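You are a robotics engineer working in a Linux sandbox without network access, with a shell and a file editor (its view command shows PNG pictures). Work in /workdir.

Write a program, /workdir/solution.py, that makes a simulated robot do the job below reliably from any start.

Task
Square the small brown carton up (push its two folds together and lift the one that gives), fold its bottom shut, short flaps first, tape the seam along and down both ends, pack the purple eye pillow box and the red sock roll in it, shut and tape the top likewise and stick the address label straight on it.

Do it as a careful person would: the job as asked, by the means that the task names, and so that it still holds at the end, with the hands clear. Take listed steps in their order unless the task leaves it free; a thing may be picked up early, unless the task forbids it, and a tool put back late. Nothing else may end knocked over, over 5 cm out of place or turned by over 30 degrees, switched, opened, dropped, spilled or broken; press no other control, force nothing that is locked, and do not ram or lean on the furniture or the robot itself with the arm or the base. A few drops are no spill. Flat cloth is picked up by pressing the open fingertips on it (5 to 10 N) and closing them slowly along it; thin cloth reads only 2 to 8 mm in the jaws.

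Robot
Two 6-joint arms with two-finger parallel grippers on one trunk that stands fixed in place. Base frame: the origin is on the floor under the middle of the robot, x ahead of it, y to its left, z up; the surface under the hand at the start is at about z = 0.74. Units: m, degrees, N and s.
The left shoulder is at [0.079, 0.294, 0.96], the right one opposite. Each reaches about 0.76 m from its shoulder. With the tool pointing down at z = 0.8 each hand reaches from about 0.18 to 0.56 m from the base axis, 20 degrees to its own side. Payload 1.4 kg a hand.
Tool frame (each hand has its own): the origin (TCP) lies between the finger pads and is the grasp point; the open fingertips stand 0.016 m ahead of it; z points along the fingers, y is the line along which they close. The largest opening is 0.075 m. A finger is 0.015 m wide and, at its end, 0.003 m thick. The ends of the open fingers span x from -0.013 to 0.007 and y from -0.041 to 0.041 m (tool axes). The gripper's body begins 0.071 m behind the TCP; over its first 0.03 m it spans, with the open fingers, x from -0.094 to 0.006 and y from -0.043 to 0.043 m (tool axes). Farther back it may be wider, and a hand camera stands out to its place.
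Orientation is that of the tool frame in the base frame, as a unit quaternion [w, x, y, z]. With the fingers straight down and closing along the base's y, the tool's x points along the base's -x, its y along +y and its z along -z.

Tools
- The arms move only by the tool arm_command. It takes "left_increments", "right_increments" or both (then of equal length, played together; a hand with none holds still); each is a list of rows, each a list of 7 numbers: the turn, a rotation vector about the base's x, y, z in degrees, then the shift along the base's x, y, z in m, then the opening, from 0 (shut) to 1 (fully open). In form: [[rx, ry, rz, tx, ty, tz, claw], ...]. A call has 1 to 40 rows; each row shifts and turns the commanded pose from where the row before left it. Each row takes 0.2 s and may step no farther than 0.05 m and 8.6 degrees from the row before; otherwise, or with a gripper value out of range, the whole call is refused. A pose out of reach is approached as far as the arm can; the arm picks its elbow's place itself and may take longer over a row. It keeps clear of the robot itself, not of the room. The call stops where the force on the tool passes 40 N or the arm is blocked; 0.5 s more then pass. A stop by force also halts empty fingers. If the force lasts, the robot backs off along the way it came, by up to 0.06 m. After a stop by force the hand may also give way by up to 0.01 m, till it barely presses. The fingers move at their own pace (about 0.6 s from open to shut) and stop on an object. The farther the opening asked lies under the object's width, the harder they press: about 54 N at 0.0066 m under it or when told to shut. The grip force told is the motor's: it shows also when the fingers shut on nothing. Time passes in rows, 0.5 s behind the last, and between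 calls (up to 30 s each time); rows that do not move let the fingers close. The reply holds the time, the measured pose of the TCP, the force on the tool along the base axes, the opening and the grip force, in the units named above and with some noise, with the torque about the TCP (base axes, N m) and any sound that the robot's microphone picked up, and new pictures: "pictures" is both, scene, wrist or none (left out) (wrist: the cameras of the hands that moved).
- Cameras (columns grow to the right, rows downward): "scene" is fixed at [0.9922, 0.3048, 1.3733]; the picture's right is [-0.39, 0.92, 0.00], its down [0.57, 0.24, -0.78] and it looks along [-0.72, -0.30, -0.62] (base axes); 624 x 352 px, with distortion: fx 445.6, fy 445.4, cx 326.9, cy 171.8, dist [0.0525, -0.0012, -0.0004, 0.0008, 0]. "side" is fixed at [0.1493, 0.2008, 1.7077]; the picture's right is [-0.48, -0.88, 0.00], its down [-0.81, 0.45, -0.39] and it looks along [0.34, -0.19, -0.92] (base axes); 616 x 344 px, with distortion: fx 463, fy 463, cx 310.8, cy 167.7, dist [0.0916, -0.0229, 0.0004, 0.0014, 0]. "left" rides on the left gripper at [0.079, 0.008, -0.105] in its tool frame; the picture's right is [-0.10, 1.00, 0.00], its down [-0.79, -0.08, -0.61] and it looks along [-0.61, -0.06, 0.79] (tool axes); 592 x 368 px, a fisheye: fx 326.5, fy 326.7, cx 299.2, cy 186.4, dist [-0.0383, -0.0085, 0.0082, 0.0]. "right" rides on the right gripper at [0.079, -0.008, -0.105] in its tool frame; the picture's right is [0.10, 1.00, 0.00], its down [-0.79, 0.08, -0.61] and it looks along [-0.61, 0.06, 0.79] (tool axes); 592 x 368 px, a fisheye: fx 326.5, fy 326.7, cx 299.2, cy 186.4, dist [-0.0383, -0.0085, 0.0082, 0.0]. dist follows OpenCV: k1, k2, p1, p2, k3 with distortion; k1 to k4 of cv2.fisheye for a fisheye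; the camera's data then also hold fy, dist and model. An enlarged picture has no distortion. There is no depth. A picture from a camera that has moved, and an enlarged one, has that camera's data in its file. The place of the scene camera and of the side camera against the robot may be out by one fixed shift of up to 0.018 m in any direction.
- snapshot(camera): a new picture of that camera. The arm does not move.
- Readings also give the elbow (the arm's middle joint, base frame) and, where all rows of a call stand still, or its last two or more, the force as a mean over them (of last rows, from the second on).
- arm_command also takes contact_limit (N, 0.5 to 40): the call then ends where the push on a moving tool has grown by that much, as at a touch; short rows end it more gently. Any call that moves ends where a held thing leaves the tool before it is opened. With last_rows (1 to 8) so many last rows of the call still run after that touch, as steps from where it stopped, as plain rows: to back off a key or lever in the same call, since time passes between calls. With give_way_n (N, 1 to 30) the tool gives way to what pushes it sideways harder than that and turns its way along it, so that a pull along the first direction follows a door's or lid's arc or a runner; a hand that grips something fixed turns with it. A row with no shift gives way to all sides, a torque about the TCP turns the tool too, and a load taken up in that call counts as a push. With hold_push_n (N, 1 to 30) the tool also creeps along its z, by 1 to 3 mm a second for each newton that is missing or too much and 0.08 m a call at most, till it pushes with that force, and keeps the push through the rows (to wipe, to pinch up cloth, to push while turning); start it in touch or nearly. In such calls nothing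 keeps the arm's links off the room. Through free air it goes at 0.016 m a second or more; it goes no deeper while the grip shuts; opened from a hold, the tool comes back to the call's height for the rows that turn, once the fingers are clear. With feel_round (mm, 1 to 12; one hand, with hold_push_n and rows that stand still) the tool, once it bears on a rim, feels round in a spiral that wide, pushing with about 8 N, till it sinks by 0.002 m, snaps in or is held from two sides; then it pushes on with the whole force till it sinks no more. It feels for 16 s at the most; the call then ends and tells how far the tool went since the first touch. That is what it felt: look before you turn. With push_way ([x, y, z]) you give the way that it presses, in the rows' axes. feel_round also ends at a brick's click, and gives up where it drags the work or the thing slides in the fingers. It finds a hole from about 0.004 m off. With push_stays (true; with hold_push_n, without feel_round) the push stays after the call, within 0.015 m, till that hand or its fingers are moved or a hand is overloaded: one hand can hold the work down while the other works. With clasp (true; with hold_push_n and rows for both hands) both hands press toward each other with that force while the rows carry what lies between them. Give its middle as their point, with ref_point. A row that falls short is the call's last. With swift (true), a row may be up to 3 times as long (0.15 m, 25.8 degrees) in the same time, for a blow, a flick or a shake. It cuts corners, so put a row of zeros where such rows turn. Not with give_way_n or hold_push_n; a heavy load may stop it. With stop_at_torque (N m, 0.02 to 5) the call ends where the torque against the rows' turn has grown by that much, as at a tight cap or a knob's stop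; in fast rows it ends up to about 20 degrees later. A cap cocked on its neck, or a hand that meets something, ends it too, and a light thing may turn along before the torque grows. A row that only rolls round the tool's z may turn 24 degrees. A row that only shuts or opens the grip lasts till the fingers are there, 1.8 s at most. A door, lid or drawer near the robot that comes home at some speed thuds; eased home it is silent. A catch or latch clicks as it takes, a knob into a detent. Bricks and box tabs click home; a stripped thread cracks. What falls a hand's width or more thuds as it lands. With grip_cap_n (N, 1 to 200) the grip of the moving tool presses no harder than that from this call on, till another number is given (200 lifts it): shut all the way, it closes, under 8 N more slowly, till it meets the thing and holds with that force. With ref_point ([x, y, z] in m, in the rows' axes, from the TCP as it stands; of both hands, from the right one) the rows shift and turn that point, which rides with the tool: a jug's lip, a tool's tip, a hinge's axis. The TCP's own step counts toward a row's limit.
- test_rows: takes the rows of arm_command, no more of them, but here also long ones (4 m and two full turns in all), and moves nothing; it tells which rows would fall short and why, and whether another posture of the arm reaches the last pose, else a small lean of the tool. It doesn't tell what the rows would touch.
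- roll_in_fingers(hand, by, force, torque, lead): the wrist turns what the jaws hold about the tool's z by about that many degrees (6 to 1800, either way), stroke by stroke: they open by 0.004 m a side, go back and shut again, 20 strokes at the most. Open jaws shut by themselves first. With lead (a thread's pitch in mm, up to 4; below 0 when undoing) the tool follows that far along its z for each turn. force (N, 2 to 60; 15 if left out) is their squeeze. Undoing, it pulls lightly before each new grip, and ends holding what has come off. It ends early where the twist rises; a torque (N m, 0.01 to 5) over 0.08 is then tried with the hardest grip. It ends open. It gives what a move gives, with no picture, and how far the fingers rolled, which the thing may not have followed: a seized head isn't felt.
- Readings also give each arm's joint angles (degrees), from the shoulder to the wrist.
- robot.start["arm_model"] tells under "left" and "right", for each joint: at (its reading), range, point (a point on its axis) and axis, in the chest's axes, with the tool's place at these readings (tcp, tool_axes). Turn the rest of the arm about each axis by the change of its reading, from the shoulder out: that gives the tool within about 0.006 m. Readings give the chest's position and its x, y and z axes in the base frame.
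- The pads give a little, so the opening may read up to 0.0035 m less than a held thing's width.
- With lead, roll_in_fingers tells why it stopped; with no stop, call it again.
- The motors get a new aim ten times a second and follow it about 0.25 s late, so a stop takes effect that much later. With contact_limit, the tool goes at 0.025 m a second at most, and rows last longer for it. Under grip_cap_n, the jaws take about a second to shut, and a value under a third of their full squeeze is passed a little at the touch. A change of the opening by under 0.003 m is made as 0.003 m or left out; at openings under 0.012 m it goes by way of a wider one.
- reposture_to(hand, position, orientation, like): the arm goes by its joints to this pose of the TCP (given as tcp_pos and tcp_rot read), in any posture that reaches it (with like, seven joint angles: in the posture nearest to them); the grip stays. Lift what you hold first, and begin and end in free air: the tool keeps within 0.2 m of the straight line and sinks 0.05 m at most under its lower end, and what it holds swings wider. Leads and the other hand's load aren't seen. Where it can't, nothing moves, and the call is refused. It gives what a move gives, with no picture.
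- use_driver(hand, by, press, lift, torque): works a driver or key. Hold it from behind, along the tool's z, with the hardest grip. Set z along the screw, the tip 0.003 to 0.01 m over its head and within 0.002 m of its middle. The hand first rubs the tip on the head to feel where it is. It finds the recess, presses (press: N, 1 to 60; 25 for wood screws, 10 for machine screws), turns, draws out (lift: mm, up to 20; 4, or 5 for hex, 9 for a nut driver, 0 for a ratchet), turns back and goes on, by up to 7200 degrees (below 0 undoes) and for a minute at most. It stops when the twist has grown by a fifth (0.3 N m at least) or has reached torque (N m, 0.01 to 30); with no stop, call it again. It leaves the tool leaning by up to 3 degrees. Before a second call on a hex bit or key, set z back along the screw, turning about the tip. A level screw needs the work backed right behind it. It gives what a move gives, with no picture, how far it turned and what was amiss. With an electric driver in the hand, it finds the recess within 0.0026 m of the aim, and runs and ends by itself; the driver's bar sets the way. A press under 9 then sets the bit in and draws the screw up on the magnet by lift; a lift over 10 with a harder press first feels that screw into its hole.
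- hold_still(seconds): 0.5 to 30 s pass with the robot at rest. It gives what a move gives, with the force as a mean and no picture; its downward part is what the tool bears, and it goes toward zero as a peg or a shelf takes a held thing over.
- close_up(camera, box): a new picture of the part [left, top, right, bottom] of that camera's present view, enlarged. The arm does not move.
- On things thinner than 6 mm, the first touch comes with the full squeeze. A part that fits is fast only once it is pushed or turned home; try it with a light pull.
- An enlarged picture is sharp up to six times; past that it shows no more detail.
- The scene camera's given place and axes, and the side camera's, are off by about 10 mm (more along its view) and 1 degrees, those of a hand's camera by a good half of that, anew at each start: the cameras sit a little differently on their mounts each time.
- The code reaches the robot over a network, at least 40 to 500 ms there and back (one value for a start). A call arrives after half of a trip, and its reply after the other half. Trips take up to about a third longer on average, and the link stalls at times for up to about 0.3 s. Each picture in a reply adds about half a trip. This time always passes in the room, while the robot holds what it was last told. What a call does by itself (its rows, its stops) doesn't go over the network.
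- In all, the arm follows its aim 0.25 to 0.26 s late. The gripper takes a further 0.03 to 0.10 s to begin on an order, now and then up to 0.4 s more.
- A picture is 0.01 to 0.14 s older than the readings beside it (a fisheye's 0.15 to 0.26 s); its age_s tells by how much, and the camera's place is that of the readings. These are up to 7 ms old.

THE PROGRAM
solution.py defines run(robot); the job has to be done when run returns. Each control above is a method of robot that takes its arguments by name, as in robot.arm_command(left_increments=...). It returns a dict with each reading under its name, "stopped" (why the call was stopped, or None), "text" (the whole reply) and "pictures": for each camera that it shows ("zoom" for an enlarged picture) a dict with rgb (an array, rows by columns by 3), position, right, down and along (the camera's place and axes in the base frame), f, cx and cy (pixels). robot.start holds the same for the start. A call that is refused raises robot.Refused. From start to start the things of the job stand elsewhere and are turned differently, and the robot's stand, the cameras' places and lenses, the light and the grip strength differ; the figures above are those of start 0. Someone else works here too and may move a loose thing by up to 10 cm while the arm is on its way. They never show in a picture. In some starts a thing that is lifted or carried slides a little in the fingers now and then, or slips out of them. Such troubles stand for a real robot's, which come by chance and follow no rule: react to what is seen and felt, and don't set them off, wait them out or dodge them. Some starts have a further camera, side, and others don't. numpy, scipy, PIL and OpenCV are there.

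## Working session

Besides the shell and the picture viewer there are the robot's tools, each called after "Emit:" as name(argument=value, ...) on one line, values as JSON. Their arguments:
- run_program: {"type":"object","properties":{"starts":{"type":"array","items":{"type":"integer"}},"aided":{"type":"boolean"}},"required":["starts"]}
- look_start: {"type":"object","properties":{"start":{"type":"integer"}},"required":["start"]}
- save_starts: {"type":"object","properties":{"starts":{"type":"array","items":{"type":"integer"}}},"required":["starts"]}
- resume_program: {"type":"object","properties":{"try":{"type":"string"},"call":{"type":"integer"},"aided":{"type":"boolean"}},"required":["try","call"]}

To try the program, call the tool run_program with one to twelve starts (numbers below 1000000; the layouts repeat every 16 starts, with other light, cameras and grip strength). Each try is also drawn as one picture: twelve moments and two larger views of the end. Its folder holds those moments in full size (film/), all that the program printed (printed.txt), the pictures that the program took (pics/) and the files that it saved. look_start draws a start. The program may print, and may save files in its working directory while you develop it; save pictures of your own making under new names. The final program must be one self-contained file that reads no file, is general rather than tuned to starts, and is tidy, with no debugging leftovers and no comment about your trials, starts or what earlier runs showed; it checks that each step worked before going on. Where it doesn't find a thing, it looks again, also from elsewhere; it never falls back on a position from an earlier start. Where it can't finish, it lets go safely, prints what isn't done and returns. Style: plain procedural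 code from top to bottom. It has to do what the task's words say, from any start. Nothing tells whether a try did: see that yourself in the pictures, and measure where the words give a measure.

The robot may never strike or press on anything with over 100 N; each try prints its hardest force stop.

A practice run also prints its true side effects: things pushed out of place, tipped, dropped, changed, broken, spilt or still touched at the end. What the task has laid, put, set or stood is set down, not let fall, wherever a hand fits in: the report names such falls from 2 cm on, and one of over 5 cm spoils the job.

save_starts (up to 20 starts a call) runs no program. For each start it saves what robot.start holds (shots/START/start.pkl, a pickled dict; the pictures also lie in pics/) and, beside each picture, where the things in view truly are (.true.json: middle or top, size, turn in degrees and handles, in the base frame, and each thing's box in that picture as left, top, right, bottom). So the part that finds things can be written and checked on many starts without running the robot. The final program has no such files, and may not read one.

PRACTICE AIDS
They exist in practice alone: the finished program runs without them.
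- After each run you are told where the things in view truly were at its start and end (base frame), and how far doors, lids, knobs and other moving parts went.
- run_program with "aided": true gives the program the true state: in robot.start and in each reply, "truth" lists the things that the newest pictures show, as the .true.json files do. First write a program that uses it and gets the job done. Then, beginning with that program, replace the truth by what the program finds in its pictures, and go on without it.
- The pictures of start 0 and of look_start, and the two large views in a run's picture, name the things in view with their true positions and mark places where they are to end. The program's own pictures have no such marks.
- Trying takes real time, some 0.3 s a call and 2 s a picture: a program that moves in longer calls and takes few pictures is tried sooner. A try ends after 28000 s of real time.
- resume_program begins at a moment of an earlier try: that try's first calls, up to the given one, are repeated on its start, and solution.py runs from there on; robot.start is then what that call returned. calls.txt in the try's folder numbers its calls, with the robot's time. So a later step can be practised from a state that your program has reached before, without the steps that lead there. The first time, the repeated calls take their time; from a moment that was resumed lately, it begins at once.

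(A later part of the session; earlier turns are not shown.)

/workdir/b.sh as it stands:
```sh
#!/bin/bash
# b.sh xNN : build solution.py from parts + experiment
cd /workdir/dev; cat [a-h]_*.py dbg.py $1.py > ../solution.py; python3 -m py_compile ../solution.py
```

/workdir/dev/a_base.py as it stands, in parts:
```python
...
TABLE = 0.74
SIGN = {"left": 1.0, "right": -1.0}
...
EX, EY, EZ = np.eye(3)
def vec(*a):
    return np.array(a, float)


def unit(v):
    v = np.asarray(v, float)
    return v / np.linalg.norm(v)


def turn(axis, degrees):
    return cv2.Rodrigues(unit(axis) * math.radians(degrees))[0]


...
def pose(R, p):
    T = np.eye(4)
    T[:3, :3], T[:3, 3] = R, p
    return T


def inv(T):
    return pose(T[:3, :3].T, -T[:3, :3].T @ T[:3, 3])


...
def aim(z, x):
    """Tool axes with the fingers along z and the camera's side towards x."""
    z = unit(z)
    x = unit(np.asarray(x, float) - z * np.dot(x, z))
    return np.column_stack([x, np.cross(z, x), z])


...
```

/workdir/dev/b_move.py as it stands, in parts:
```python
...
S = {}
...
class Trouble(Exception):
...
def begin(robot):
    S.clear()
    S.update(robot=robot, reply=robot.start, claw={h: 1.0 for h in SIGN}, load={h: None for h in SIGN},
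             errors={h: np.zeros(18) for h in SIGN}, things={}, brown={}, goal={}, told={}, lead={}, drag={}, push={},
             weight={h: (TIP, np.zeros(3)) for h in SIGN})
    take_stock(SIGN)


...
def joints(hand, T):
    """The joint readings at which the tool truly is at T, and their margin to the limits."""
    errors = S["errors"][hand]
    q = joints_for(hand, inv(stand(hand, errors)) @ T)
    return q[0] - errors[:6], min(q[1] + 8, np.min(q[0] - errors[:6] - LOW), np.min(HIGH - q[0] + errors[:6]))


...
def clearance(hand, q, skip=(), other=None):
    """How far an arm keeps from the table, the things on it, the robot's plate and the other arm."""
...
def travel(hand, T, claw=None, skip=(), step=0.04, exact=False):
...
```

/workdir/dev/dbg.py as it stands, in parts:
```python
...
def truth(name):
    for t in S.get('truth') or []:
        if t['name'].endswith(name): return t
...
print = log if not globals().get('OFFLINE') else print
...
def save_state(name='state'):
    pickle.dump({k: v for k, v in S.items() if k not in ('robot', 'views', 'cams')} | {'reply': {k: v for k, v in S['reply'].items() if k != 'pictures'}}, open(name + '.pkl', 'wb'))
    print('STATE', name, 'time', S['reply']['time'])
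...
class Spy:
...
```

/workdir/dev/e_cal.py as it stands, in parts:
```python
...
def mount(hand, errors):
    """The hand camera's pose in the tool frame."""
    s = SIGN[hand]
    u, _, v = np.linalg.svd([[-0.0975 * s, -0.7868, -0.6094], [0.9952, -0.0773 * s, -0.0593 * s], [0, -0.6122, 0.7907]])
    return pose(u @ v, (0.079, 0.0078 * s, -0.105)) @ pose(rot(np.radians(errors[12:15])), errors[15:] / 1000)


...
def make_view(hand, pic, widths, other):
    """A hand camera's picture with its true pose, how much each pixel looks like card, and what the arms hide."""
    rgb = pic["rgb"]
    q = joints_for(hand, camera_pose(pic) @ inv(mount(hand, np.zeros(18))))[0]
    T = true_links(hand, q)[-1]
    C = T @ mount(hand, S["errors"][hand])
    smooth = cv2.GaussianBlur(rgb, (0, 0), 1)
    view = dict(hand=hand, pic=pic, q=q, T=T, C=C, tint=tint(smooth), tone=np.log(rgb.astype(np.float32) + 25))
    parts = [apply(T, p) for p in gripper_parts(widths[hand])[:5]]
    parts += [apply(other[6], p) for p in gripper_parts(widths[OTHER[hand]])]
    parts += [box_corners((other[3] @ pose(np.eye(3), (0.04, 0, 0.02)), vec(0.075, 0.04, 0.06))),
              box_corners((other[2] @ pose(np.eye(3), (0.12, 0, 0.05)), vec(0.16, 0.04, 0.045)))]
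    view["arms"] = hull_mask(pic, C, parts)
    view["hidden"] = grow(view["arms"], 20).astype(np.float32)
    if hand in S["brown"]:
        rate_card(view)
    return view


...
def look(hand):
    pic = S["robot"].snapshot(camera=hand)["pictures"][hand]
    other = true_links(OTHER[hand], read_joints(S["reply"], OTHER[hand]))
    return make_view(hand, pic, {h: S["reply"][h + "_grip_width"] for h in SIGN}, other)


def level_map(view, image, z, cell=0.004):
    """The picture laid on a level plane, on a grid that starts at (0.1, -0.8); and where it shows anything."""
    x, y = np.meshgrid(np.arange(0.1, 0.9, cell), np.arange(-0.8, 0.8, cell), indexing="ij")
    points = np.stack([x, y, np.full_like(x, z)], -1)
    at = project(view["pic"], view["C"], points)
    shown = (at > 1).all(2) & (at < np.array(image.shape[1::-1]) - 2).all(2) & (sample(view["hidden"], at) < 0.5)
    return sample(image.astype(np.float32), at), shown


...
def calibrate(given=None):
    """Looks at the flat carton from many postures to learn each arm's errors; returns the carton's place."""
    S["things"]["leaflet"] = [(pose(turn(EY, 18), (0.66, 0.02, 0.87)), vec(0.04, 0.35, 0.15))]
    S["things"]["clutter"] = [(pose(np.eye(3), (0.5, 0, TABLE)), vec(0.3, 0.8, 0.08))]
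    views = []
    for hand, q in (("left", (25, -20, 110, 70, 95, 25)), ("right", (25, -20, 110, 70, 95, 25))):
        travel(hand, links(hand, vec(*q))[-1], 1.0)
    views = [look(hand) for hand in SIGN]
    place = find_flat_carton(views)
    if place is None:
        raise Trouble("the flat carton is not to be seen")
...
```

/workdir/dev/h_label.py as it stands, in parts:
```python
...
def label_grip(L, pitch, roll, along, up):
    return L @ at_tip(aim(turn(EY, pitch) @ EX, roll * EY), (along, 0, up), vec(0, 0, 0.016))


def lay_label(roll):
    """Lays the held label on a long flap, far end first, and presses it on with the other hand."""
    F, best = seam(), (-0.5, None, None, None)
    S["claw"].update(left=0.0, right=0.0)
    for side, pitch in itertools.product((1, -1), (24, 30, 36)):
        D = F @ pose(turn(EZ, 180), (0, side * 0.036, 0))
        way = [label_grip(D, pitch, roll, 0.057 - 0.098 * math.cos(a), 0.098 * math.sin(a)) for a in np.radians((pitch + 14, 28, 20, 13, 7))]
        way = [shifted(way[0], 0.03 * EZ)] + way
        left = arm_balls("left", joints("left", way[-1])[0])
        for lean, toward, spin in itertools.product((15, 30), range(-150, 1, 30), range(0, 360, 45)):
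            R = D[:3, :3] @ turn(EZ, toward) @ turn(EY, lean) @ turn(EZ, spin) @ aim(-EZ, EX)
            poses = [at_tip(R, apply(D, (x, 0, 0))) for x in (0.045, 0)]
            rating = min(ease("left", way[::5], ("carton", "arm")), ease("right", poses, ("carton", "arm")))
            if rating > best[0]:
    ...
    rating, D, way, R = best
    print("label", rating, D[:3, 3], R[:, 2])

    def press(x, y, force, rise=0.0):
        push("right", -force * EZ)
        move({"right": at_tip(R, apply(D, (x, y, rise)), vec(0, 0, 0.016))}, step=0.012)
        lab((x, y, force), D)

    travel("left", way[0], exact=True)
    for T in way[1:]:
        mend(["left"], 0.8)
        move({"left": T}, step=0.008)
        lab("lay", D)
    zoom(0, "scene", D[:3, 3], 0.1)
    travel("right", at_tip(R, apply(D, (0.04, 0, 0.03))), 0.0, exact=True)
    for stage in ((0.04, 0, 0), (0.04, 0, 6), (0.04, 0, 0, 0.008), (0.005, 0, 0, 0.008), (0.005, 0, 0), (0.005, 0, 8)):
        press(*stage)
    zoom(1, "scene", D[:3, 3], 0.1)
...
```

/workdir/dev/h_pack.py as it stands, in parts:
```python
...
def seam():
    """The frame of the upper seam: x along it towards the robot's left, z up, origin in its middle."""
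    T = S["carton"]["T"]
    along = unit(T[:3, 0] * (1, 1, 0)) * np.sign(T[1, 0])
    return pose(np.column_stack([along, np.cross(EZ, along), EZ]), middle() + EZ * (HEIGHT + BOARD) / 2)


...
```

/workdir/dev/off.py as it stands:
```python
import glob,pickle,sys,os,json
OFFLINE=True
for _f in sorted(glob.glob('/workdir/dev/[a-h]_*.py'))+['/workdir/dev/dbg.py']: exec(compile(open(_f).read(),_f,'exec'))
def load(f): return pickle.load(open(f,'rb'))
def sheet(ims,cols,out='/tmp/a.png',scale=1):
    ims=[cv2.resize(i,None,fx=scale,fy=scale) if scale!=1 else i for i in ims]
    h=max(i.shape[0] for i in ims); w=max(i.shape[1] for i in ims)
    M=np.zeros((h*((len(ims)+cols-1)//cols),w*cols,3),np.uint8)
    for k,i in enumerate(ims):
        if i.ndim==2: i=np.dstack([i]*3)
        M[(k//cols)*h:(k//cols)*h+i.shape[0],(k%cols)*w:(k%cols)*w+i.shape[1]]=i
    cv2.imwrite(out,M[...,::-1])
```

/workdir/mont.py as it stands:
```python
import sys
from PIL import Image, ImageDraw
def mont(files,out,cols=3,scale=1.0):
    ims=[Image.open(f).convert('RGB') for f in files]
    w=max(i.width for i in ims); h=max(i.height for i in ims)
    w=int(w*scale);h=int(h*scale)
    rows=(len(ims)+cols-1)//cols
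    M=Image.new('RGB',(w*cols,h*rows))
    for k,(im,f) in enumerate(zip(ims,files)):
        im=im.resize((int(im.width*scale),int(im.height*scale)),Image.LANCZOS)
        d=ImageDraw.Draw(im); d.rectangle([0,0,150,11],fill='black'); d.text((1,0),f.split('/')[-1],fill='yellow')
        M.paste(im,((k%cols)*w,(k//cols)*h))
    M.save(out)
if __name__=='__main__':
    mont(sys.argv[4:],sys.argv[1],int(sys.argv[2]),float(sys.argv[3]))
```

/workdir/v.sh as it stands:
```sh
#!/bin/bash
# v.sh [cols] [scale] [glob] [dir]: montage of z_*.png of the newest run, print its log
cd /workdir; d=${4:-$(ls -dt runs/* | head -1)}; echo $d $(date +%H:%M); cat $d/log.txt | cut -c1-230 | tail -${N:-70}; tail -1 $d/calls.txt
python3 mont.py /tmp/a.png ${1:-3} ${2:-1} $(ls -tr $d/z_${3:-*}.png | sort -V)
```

Emit:
resume_program(try="069_start0", call=1011, aided=true)

```text
start 0: the program crashed; ended at 1014 s after 4 calls; force stops 0; side effects: mail label is still touched; picture: runs/070_start0/film.png
truly, at the start (base frame, m): small brown carton middle [0.44, 0.015, 0.742], turned -90.0 degrees; purple eye pillow box middle [0.338, 0.28, 0.758], turned -84.0 degrees; small brown carton inside top [0.395, 0.015, 0.818], turned -90.0 degrees; red sock roll middle [0.37, -0.32, 0.76], turned -86.0 degrees; address label middle [0.52, 0.305, 0.815], turned -90.0 degrees; small brown carton back bottom flap middle [0.351, -0.135, 0.751], turned to 0.0 degrees (shut 90.0, open 0.0); small brown carton back wall middle [0.44, -0.135, 0.751], turned to 178.0 degrees (shut 90.0, open 0.0); small brown carton front bottom flap middle [0.351, 0.015, 0.742], turned to 0.0 degrees (shut 90.0, open 0.0); small brown carton left bottom flap middle [0.355, 0.05, 0.748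], turned to 0.0 degrees (shut 90.0, open 0.0); small brown carton left wall middle [0.44, 0.05, 0.748], turned to 2.0 degrees (shut 90.0, open 0.0); label feeder middle [0.546, 0.305, 0.777], turned -90.0 degrees; small brown carton back top flap middle [0.529, -0.135, 0.751], turned to 0.0 degrees (shut 90.0, open 0.0); small brown carton right top flap middle [0.525, -0.17, 0.744], turned to -0.0 degrees (shut 90.0, open 0.0); small brown carton left top flap middle [0.525, 0.05, 0.748], turned to 0.0 degrees (shut 90.0, open 0.0); small brown carton front top flap middle [0.529, 0.015, 0.742], turned to 0.0 degrees (shut 90.0, open 0.0); red tape gun middle [0.459, -0.448, 0.769], turned 5.0 degrees
truly, at the end (base frame, m): small brown carton middle [0.502, -0.059, 0.792], turned -53.0 degrees; address label middle [0.468, 0.304, 0.876], turned -90.0 degrees; label feeder middle [0.546, 0.305, 0.777], turned -90.0 degrees; red tape gun middle [0.482, -0.467, 0.769], turned 60.0 degrees; small brown carton back wall middle [0.382, -0.155, 0.792], turned to 92.4 degrees (shut 90.0, open 0.0); small brown carton back top flap middle [0.412, -0.132, 0.843], turned to 90.2 degrees (shut 90.0, open 0.0); small brown carton left wall middle [0.375, -0.017, 0.792], turned to 87.6 degrees (shut 90.0, open 0.0); small brown carton right top flap middle [0.484, -0.167, 0.839], turned to 90.0 degrees (shut 90.0, open 0.0); small brown carton left top flap middle [0.399, -0.047, 0.839], turned to 90.0 degrees (shut 90.0, open 0.0); small brown carton right wall middle [0.508, -0.197, 0.792], turned to 87.6 degrees (shut 90.0, open 0.0); small brown carton back bottom flap middle [0.412, -0.132, 0.742], turned to 90.0 degrees (shut 90.0, open 0.0); small brown carton front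 top flap middle [0.471, -0.081, 0.843], turned to 90.3 degrees (shut 90.0, open 0.0); carton leaflet middle [0.724, 0.02, 0.873], turned -90.0 degrees; small brown carton front bottom flap middle [0.471, -0.081, 0.742], turned to 90.0 degrees (shut 90.0, open 0.0)
truly, parts that move: small brown carton back bottom flap turns from 90 (shut) to 0 (open) degrees: 0 at the start, 0 to 90 on the way, 90 at the end; small brown carton back wall turns from 90 (shut) to 0 (open) degrees: 178 at the start, 92.4 to 178 on the way, 92.4 at the end; small brown carton front bottom flap turns from 90 (shut) to 0 (open) degrees: 0 at the start, 0 to 90 on the way, 90 at the end; small brown carton left bottom flap turns from 90 (shut) to 0 (open) degrees: 0 at the start, 0 to 0 on the way, 0 at the end; small brown carton left wall turns from 90 (shut) to 0 (open) degrees: 2 at the start, 2 to 87.6 on the way, 87.6 at the end; small brown carton back top flap turns from 90 (shut) to 0 (open) degrees: 0 at the start, 0 to 90.2 on the way, 90.2 at the end; small brown carton right top flap turns from 90 (shut) to 0 (open) degrees: -0 at the start, -0 to 90 on the way, 90 at the end; small brown carton left top flap turns from 90 (shut) to 0 (open) degrees: 0 at the start, 0 to 90 on the way, 90 at the end
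Traceback (most recent call last):
  File "solution.py", line 1758, in run
    lay_label(-1); travel('right',rest_pose('right')); zoom(5,'side',seam()[:3,3],0.13); zoom(6,'scene',seam()[:3,3],0.13); save_state()
    ~~~~~~~~~^^^^
  File "solution.py", line 1322, in lay_label
    print("label", rating, D[:3, 3], R[:, 2])
                           ~^^^^^^^
TypeError: 'NoneType' object is not subscriptable
```

```bash
cd /workdir && N=90 ./v.sh 4 0.75 | cut -c1-230
```

```text
runs/070_start0 02:15
c t 1013.0 at [ 0.44  -0.104  0.792] x [-0.59  0.81 -0.  ] z [-0. -0.  1.] skew 87.6 [90. 90. 90. 90. 90. 90. 90. 90.]
1015 1014.1 s snapshotls: cannot access 'runs/070_start0/z_*.png': No such file or directory
Traceback (most recent call last):
  File "/workdir/mont.py", line 15, in <module>
    mont(sys.argv[4:],sys.argv[1],int(sys.argv[2]),float(sys.argv[3]))
    ~~~~^^^^^^^^^^^^^^^^^^^^^^^^^^^^^^^^^^^^^^^^^^^^^^^^^^^^^^^^^^^^^^
  File "/workdir/mont.py", line 5, in mont
    w=max(i.width for i in ims); h=max(i.height for i in ims)
ValueError: max() iterable argument is empty
```

View /tmp/a.png

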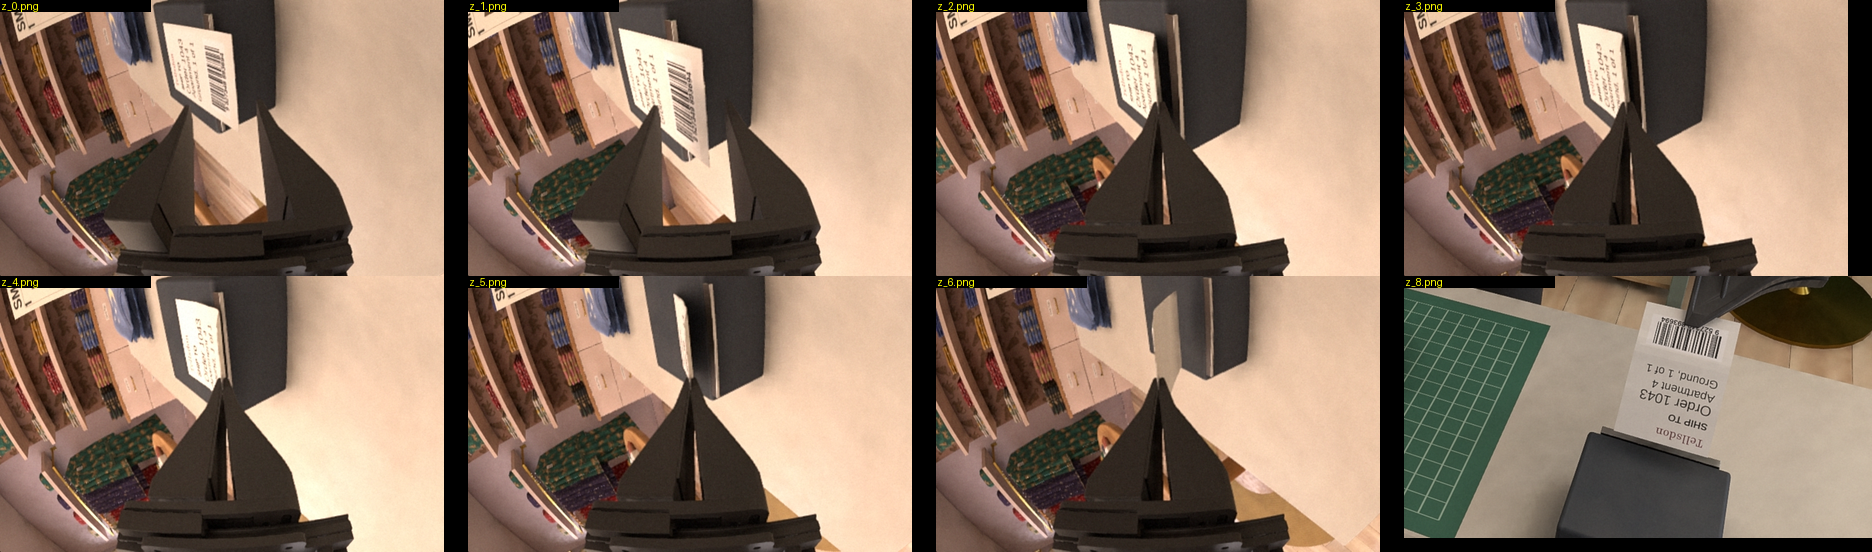

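```bash
cd /workdir/dev && cat > t38.py <<'E'
from off import *
S.update(load('/workdir/runs/069_start0/state.pkl')); F=seam()
for side in (1,-1):
  for roll in (1,-1):
    for pitch in (20,26,32,38):
        D = F @ pose(turn(EZ, 180), (0, side * 0.036, 0))
        way = [label_grip(D, pitch, roll, 0.057 - 0.098 * math.cos(a), 0.098 * math.sin(a)) for a in np.radians((pitch + 14, 7))]
        print(side,roll,pitch,[ (joints('left',T)[0].round().tolist(),round(joints('left',T)[1]),round(1000*clearance('left',joints('left',T)[0],('carton','arm')))) for T in way])
print(S['things'].keys())
E
python3 t38.py
```

```text
1 1 20 [([56.0, 28.0, 129.0, -46.0, 93.0, -87.0], 31, 84), ([56.0, 35.0, 133.0, -57.0, 94.0, -87.0], 31, 42)]
1 1 26 [([56.0, 24.0, 123.0, -30.0, 93.0, -87.0], 31, 103), ([56.0, 31.0, 131.0, -44.0, 93.0, -87.0], 31, 66)]
1 1 32 [([55.0, 23.0, 116.0, -16.0, 92.0, -87.0], 31, 115), ([56.0, 28.0, 127.0, -31.0, 93.0, -87.0], 31, 81)]
1 1 38 [([55.0, 24.0, 106.0, -2.0, 92.0, -87.0], 31, 130), ([56.0, 26.0, 122.0, -19.0, 92.0, -86.0], 32, 84)]
1 -1 20 [([42.0, 29.0, 128.0, -45.0, 80.0, 88.0], 30, 94), ([42.0, 36.0, 132.0, -57.0, 80.0, 88.0], 30, 64)]
1 -1 26 [([42.0, 25.0, 122.0, -30.0, 81.0, 87.0], 31, 114), ([42.0, 31.0, 130.0, -44.0, 81.0, 87.0], 31, 72)]
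1 -1 32 [([43.0, 24.0, 115.0, -15.0, 82.0, 86.0], 32, 134), ([42.0, 29.0, 126.0, -31.0, 81.0, 86.0], 32, 82)]
1 -1 38 [([43.0, 25.0, 105.0, -1.0, 82.0, 86.0], 32, 154), ([42.0, 27.0, 121.0, -18.0, 82.0, 85.0], 33, 93)]
-1 1 20 [([45.0, 28.0, 128.0, -46.0, 83.0, -91.0], 27, 110), ([44.0, 35.0, 133.0, -57.0, 83.0, -91.0], 27, 73)]
-1 1 26 [([45.0, 25.0, 123.0, -30.0, 83.0, -92.0], 26, 142), ([44.0, 31.0, 130.0, -44.0, 83.0, -92.0], 26, 95)]
-1 1 32 [([45.0, 24.0, 115.0, -16.0, 83.0, -93.0], 25, 156), ([45.0, 28.0, 126.0, -31.0, 83.0, -93.0], 25, 113)]
-1 1 38 [([45.0, 25.0, 106.0, -2.0, 84.0, -93.0], 25, 155), ([45.0, 27.0, 121.0, -19.0, 84.0, -93.0], 25, 113)]
-1 -1 20 [([31.0, 31.0, 123.0, -42.0, 70.0, 84.0], 34, 142), ([31.0, 38.0, 127.0, -53.0, 70.0, 84.0], 34, 100)]
-1 -1 26 [([32.0, 28.0, 117.0, -27.0, 72.0, 82.0], 36, 159), ([31.0, 34.0, 124.0, -40.0, 71.0, 82.0], 36, 111)]
-1 -1 32 [([33.0, 28.0, 109.0, -12.0, 73.0, 81.0], 37, 171), ([32.0, 32.0, 120.0, -27.0, 72.0, 80.0], 38, 113)]
-1 -1 38 [([34.0, 29.0, 100.0, 2.0, 75.0, 79.0], 39, 179), ([32.0, 30.0, 115.0, -15.0, 74.0, 78.0], 40, 113)]
dict_keys(['leaflet', 'feeder', 'carton', 'gun'])
```

```bash
cd /workdir && python3 - <<'E'
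p='dev/h_label.py'; s=open(p).read()
s=s.replace("""    S["claw"].update(left=0.0, right=0.0)
    for side""","""    S["claw"].update(left=0.0, right=0.0)
    load, S["load"]["left"] = S["load"]["left"], None
    for side""")
s=s.replace("""    travel("left", way[0], exact=True)
""","""    S["load"]["left"] = load
    travel("left", way[0], exact=True)
    S["load"]["left"] = None
""")
open(p,'w').write(s)
E
./b.sh x42
```

```text
(no output)
```

Emit:
resume_program(try="069_start0", call=1011, aided=true)

```text
start 0: the program ran to its end; ended at 1061 s after 64 calls; force stops 0; side effects: none; picture: runs/071_start0/film.png
truly, at the start (base frame, m): small brown carton middle [0.44, 0.015, 0.742], turned -90.0 degrees; purple eye pillow box middle [0.338, 0.28, 0.758], turned -84.0 degrees; small brown carton inside top [0.395, 0.015, 0.818], turned -90.0 degrees; red sock roll middle [0.37, -0.32, 0.76], turned -86.0 degrees; address label middle [0.52, 0.305, 0.815], turned -90.0 degrees; small brown carton back bottom flap middle [0.351, -0.135, 0.751], turned to 0.0 degrees (shut 90.0, open 0.0); small brown carton back wall middle [0.44, -0.135, 0.751], turned to 178.0 degrees (shut 90.0, open 0.0); small brown carton front bottom flap middle [0.351, 0.015, 0.742], turned to 0.0 degrees (shut 90.0, open 0.0); small brown carton left bottom flap middle [0.355, 0.05, 0.748], turned to 0.0 degrees (shut 90.0, open 0.0); small brown carton left wall middle [0.44, 0.05, 0.748], turned to 2.0 degrees (shut 90.0, open 0.0); label feeder middle [0.546, 0.305, 0.777], turned -90.0 degrees; small brown carton back top flap middle [0.529, -0.135, 0.751], turned to 0.0 degrees (shut 90.0, open 0.0); small brown carton right top flap middle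 [0.525, -0.17, 0.744], turned to -0.0 degrees (shut 90.0, open 0.0); small brown carton left top flap middle [0.525, 0.05, 0.748], turned to 0.0 degrees (shut 90.0, open 0.0); small brown carton front top flap middle [0.529, 0.015, 0.742], turned to 0.0 degrees (shut 90.0, open 0.0); red tape gun middle [0.459, -0.448, 0.769], turned 5.0 degrees
truly, at the end (base frame, m): small brown carton middle [0.494, -0.05, 0.792], turned -54.0 degrees; address label middle [0.406, -0.12, 0.846], turned -144.0 degrees; red tape gun middle [0.482, -0.467, 0.769], turned 60.0 degrees; small brown carton back wall middle [0.373, -0.145, 0.792], turned to 92.4 degrees (shut 90.0, open 0.0); small brown carton back top flap middle [0.404, -0.123, 0.843], turned to 90.2 degrees (shut 90.0, open 0.0); small brown carton right top flap middle [0.476, -0.158, 0.839], turned to 89.9 degrees (shut 90.0, open 0.0); label feeder middle [0.546, 0.305, 0.777], turned -90.0 degrees; small brown carton right wall middle [0.499, -0.188, 0.792], turned to 87.6 degrees (shut 90.0, open 0.0); small brown carton back bottom flap middle [0.404, -0.123, 0.742], turned to 90.0 degrees (shut 90.0, open 0.0); small brown carton front top flap middle [0.463, -0.073, 0.843], turned to 90.2 degrees (shut 90.0, open 0.0); small brown carton left top flap middle [0.391, -0.037, 0.839], turned to 89.9 degrees (shut 90.0, open 0.0); small brown carton left wall middle [0.368, -0.007, 0.792], turned to 87.6 degrees (shut 90.0, open 0.0)
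truly, parts that move: small brown carton back bottom flap turns from 90 (shut) to 0 (open) degrees: 0 at the start, 0 to 90 on the way, 90 at the end; small brown carton back wall turns from 90 (shut) to 0 (open) degrees: 178 at the start, 92.4 to 178 on the way, 92.4 at the end; small brown carton front bottom flap turns from 90 (shut) to 0 (open) degrees: 0 at the start, 0 to 90 on the way, 90 at the end; small brown carton left bottom flap turns from 90 (shut) to 0 (open) degrees: 0 at the start, 0 to 0 on the way, 0 at the end; small brown carton left wall turns from 90 (shut) to 0 (open) degrees: 2 at the start, 2 to 87.6 on the way, 87.6 at the end; small brown carton back top flap turns from 90 (shut) to 0 (open) degrees: 0 at the start, 0 to 90.2 on the way, 90.2 at the end; small brown carton right top flap turns from 90 (shut) to 0 (open) degrees: -0 at the start, -0 to 90 on the way, 89.9 at the end; small brown carton left top flap turns from 90 (shut) to 0 (open) degrees: 0 at the start, 0 to 90 on the way, 89.9 at the end
```

```bash
cd /workdir && N=90 ./v.sh 4 0.75 | cut -c1-230
```

```text
runs/071_start0 02:18
c t 1013.0 at [ 0.44  -0.104  0.792] x [-0.59  0.81 -0.  ] z [-0. -0.  1.] skew 87.6 [90. 90. 90. 90. 90. 90. 90. 90.]
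label 0.63 [ 0.4127 -0.1282  0.8447] [ 0.2371 -0.1037 -0.9659]
lay (array([15.,  3., 35.]), 0.6, 38, [0.847, 0.913]) [[-20.0, 2.0, 60.0], [129.0, -277.0, 119.0]] C [0. 0. 0.]
lay (array([10.,  0., 26.]), 0.6, 30, [0.845, 0.898]) [[-29.0, -0.0, 46.0], [129.0, -277.0, 119.0]] C [0. 0. 0.]
lay (array([ 6.,  1., 20.]), 0.6, 22, [0.845, 0.886]) [[-36.0, -0.0, 33.0], [129.0, -277.0, 119.0]] C [0. 0. 0.]
lay (array([ 5.,  0., 15.]), 0.6, 15, [0.845, 0.875]) [[-39.0, -0.0, 23.0], [129.0, -277.0, 119.0]] C [0. 0. 0.]
lay (array([4., 0., 9.]), 0.6, 2, [0.845, 0.864]) [[-40.0, -0.0, 11.0], [129.0, -277.0, 119.0]] C [ 0. -0.  0.]
(0.04, 0, 0) (array([4., 0., 9.]), 0.6, 2, [0.845, 0.864]) [[-40.0, -0.0, 11.0], [40.0, -0.0, 2.0]] C [ 0. -0.  0.]
(0.04, 0, 6) (array([4., 0., 9.]), 0.6, 2, [0.845, 0.864]) [[-40.0, -0.0, 11.0], [40.0, -2.0, -1.0]] C [ 0. -0.  0.]
(0.04, 0, 0) (array([4., 0., 9.]), 0.6, 2, [0.845, 0.863]) [[-41.0, -1.0, 11.0], [39.0, -5.0, 6.0]] C [-0.  0. -0.]
(0.005, 0, 0) (array([4., 0., 9.]), 0.6, 2, [0.845, 0.863]) [[-41.0, -0.0, 11.0], [4.0, -3.0, 7.0]] C [-0.  0. -0.]
(0.005, 0, 0) (array([4., 0., 9.]), 0.6, 2, [0.845, 0.863]) [[-41.0, -0.0, 11.0], [4.0, 0.0, 3.0]] C [-0.  0. -0.]
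(0.005, 0, 8) (array([4., 0., 9.]), 0.6, 1, [0.845, 0.863]) [[-41.0, -0.0, 10.0], [3.0, -3.0, -1.0]] C [-0.  0. -0.]
open (array([ 2., -0.,  6.]), 0.6, 0, [0.845, 0.858]) [[-41.0, 0.0, 11.0], [3.0, -3.0, -3.0]] C [-1.  1. -0.]
back (array([1., 1., 1.]), 0.6, 0, [0.845, 0.848]) [[-81.0, -0.0, 14.0], [3.0, -3.0, -3.0]] C [-1.  1. -0.]
(-0.02, 0, 6) (array([-0.,  0.,  1.]), 0.6, 0, [0.845, 0.847]) [[-511.0, 193.0, 121.0], [-8.0, -3.0, -1.0]] C [-1.  1. -0.]
(-0.045, 0, 6) (array([-10.,  -1.,   1.]), -0.4, 0, [0.845, 0.847]) [[-511.0, 193.0, 121.0], [-30.0, -4.0, -1.0]] C [-8.  9. -0.]
(-0.045, 0, 0) (array([-11.,  -1.,   1.]), -0.4, 0, [0.845, 0.847]) [[-511.0, 193.0, 121.0], [-42.0, -1.0, 28.0]] C [-8.  9. -0.]
STATE state time 1060.6
1075 1061.2 s close_up
```

View /tmp/a.png

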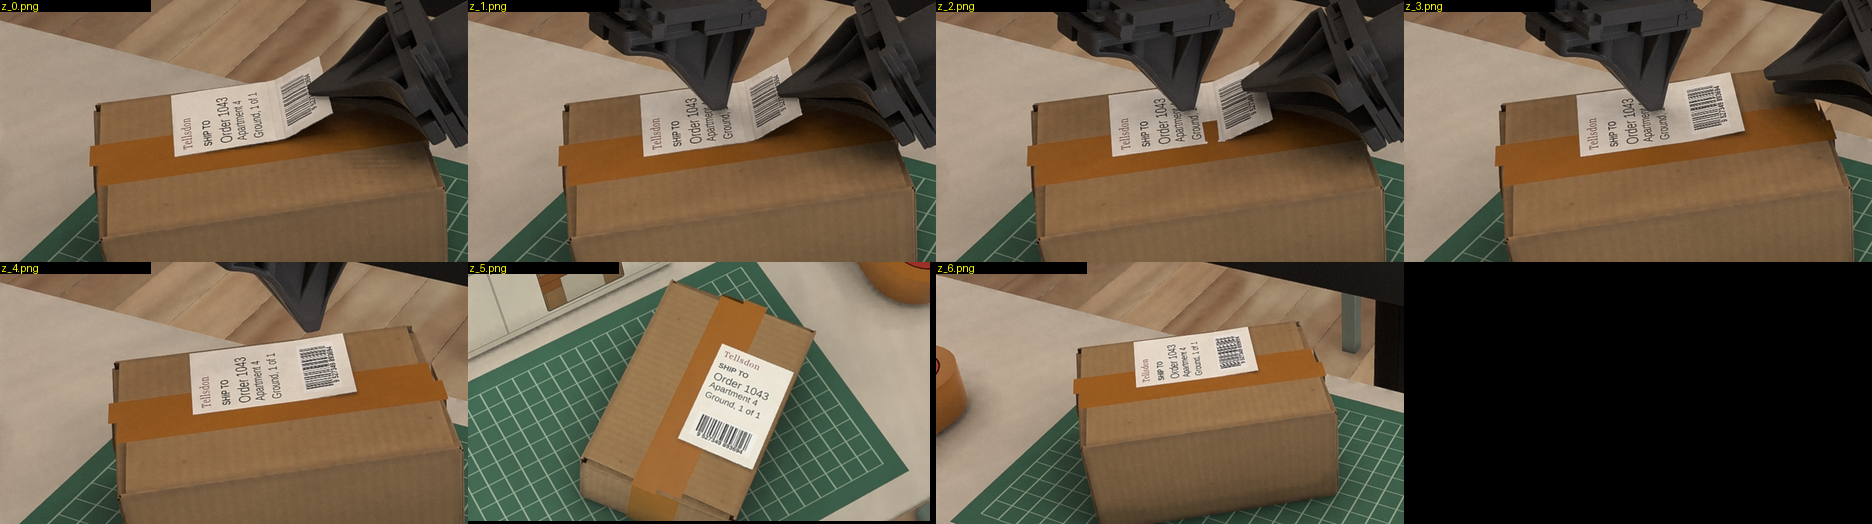

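```bash
cd /workdir; python3 mont.py /tmp/a.png 4 0.78 $(for n in $(seq 0 15); do ls shots/$n/pics/*scene.png; done)
```

```text
(no output)
```

View /tmp/a.png

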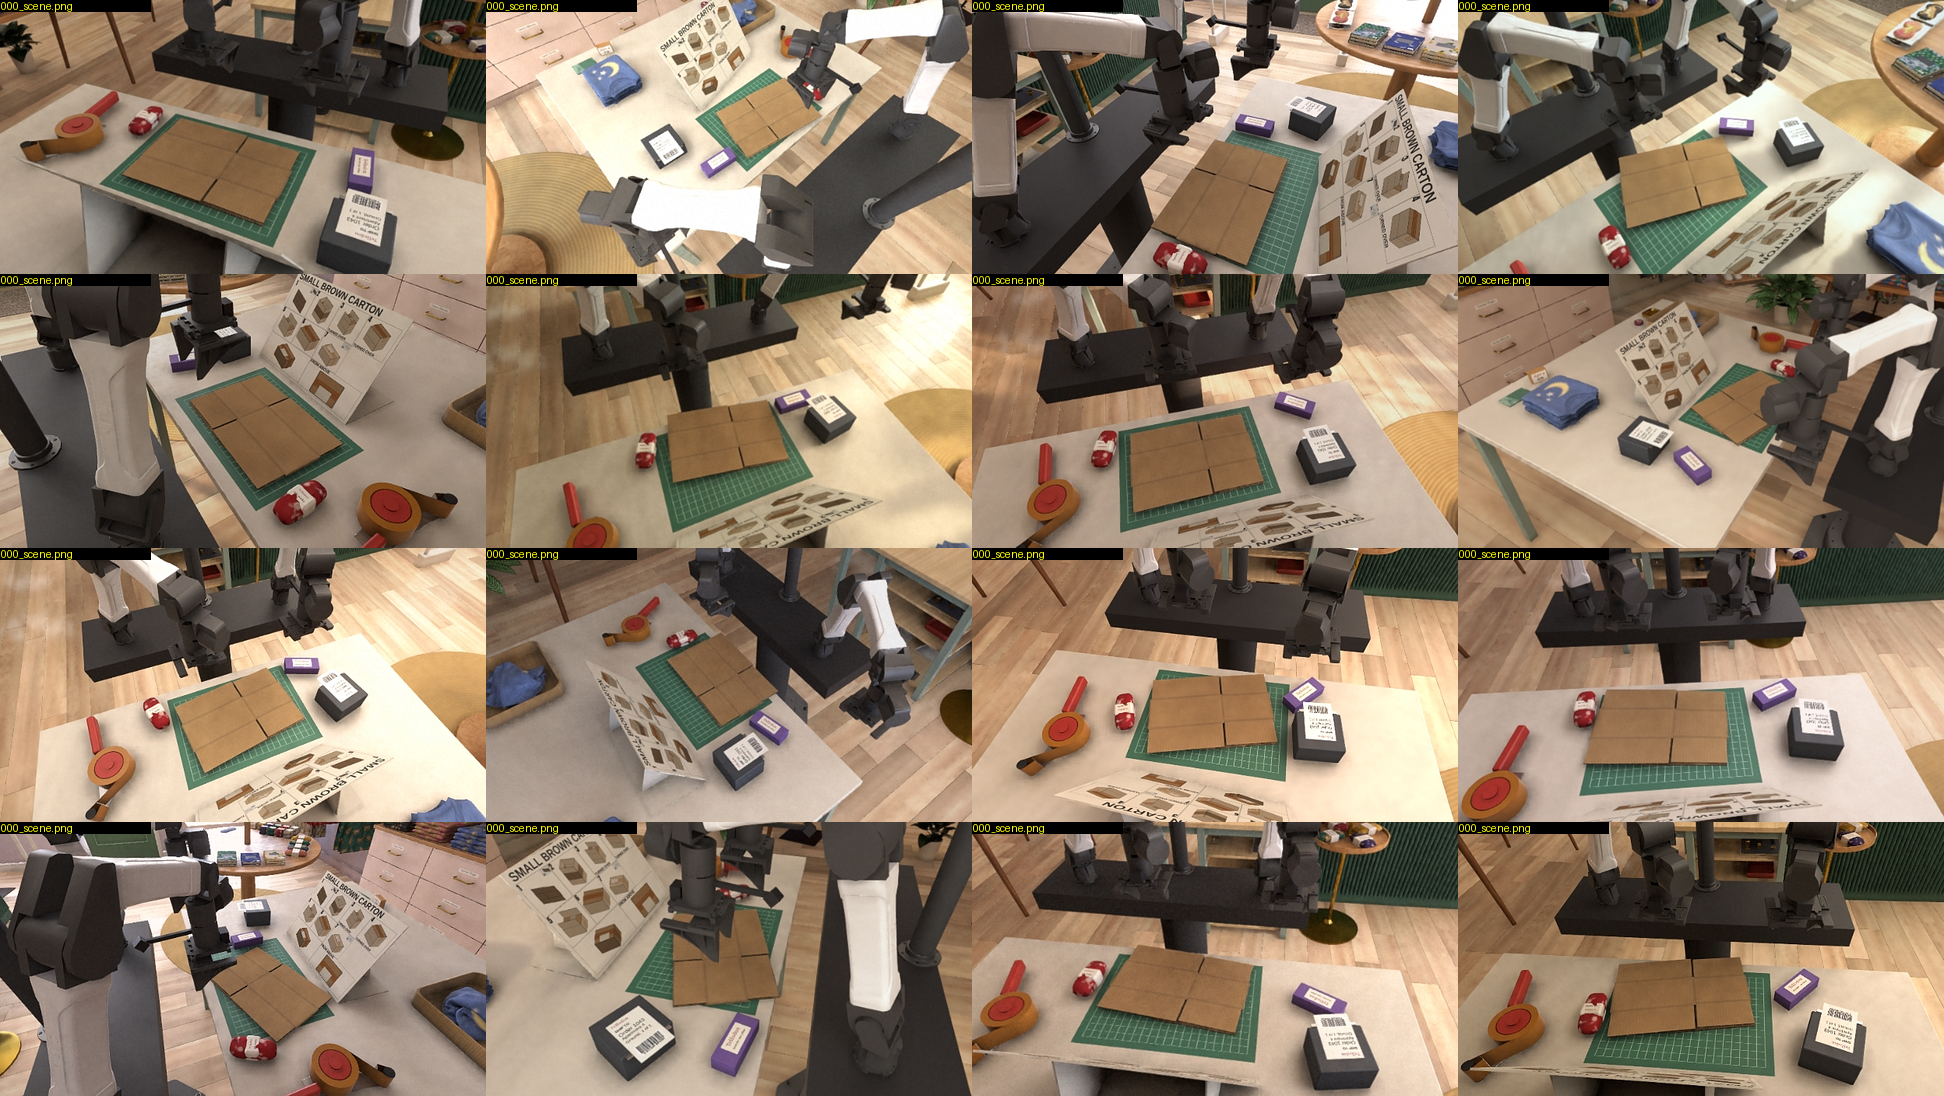

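```bash
cd /workdir && python3 - <<'E'
p='dev/e_cal.py'; s=open(p).read()
s=s.replace('''def level_map(''','''def watch(hand, target, far, steep=55, turned=0):
    """Takes a picture of the target from about this far, this steeply, and this far round from the arm's own side."""
    toward = math.degrees(math.atan2(target[1] - 0.3 * SIGN[hand], target[0] - 0.06))
    claw, S["claw"][hand] = S["claw"][hand], 1.0
    options = []
    for d, rise, swing, roll in itertools.product((0, -0.04, 0.04), (0, -10, 10), (0, -20, 20, -40, 40), (0, -25, 25)):
        ahead = turn(EZ, toward + turned + swing) @ EX
        z = turn(np.cross(EZ, ahead), steep + rise) @ ahead
        C = pose(turn(z, roll) @ aim(z, np.cross(EZ, ahead)) @ turn(EX, -13), np.asarray(target) - (far + d) * z)
        options.append((abs(d) * 4 + abs(rise) / 60 + abs(swing) / 100 + abs(roll) / 150, C @ inv(mount(hand, S["errors"][hand]))))
    best = (-1, None)
    for cost, T in sorted(options, key=lambda o: o[0]):
        q, margin = joints(hand, T)
        if min(1, (margin - 4) / 10) - cost > best[0]:
            rating = min(1, (margin - 4) / 10, (clearance(hand, q) - 0.015) / 0.025)
            best = max(best, (rating - cost if rating > 0 else -1, T), key=lambda b: b[0])
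    S["claw"][hand] = claw
    if best[1] is None:
        raise Trouble(f"the {hand} hand finds no place to look from")
    travel(hand, best[1], 1.0)
    return look(hand)


def level_map(''')
s=s.replace("(0.66, 0.02, 0.87)), vec(0.04, 0.35, 0.15))","(0.645, 0.02, 0.87)), vec(0.04, 0.35, 0.15))")
open(p,'w').write(s)
E
cat >> dev/dbg.py <<'E'
def dump_views(name, views, **more):
    pickle.dump(dict(views=[dict(hand=v['hand'],pic=dict(v['pic']),widths=v['widths'],other=v['other']) for v in views],state={k: v for k, v in S.items() if k not in ('robot','views','cams','reply')},**more),open(f'v_{name}.pkl','wb'))
class Seen(Spy):
    def __getattr__(s,k):
        f=Spy.__getattr__(s,k)
        def g(**a):
            out=f(**a)
            for t in out.get('truth') or []: S.setdefault('known',{})[t['name']]=t
            return out
        return g
E
sed -i 's/    view = dict(hand=hand, pic=pic, q=q, T=T, C=C, /    view = dict(widths=widths, other=other, hand=hand, pic=pic, q=q, T=T, C=C, /' dev/e_cal.py
cat > dev/x43.py <<'E'
def run(robot):
    begin(Seen(robot)); t=time.time()
    place=calibrate(); S['truth']=list(S['known'].values())
    b = truth('back wall'); a = truth('left wall')['centre']; d = np.array(a) - b['centre']; m = np.array(b['centre']) + unit(d * (1, 1, 0)) * 0.075
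    true=vec(m[0], m[1], math.degrees(math.atan2(d[1], d[0])) - 90)
    print('place',place,'off',place-true,'mat',S['mat'],[sum(bool(v['against']) for v in S['views'] if v['hand']==h) for h in SIGN],round(time.time()-t))
    cal=S['views']; save_state('cal'); views=[]
    for hand,s in SIGN.items():
        views.append(watch(hand,vec(S['mat'][0]+0.0,S['mat'][1]+s*0.36,TABLE),0.4,60))
        views.append(watch(hand,vec(S['mat'][0]+0.06,S['mat'][1]+s*0.38,TABLE),0.38,55,s*25))
    for hand,name in (('left','pillow box'),('left','address label'),('right','sock roll'),('right','tape gun')):
        S['truth']=list(S['known'].values()); views.append(watch(hand,vec(*truth(name)['centre']),0.26 if name!='tape gun' else 0.32,62))
    dump_views('survey',views,place=place,true=true); dump_views('cal',cal[:2])
    print('end',S['reply']['time'],round(time.time()-t))
E
./b.sh x43
```

```text
(no output)
```

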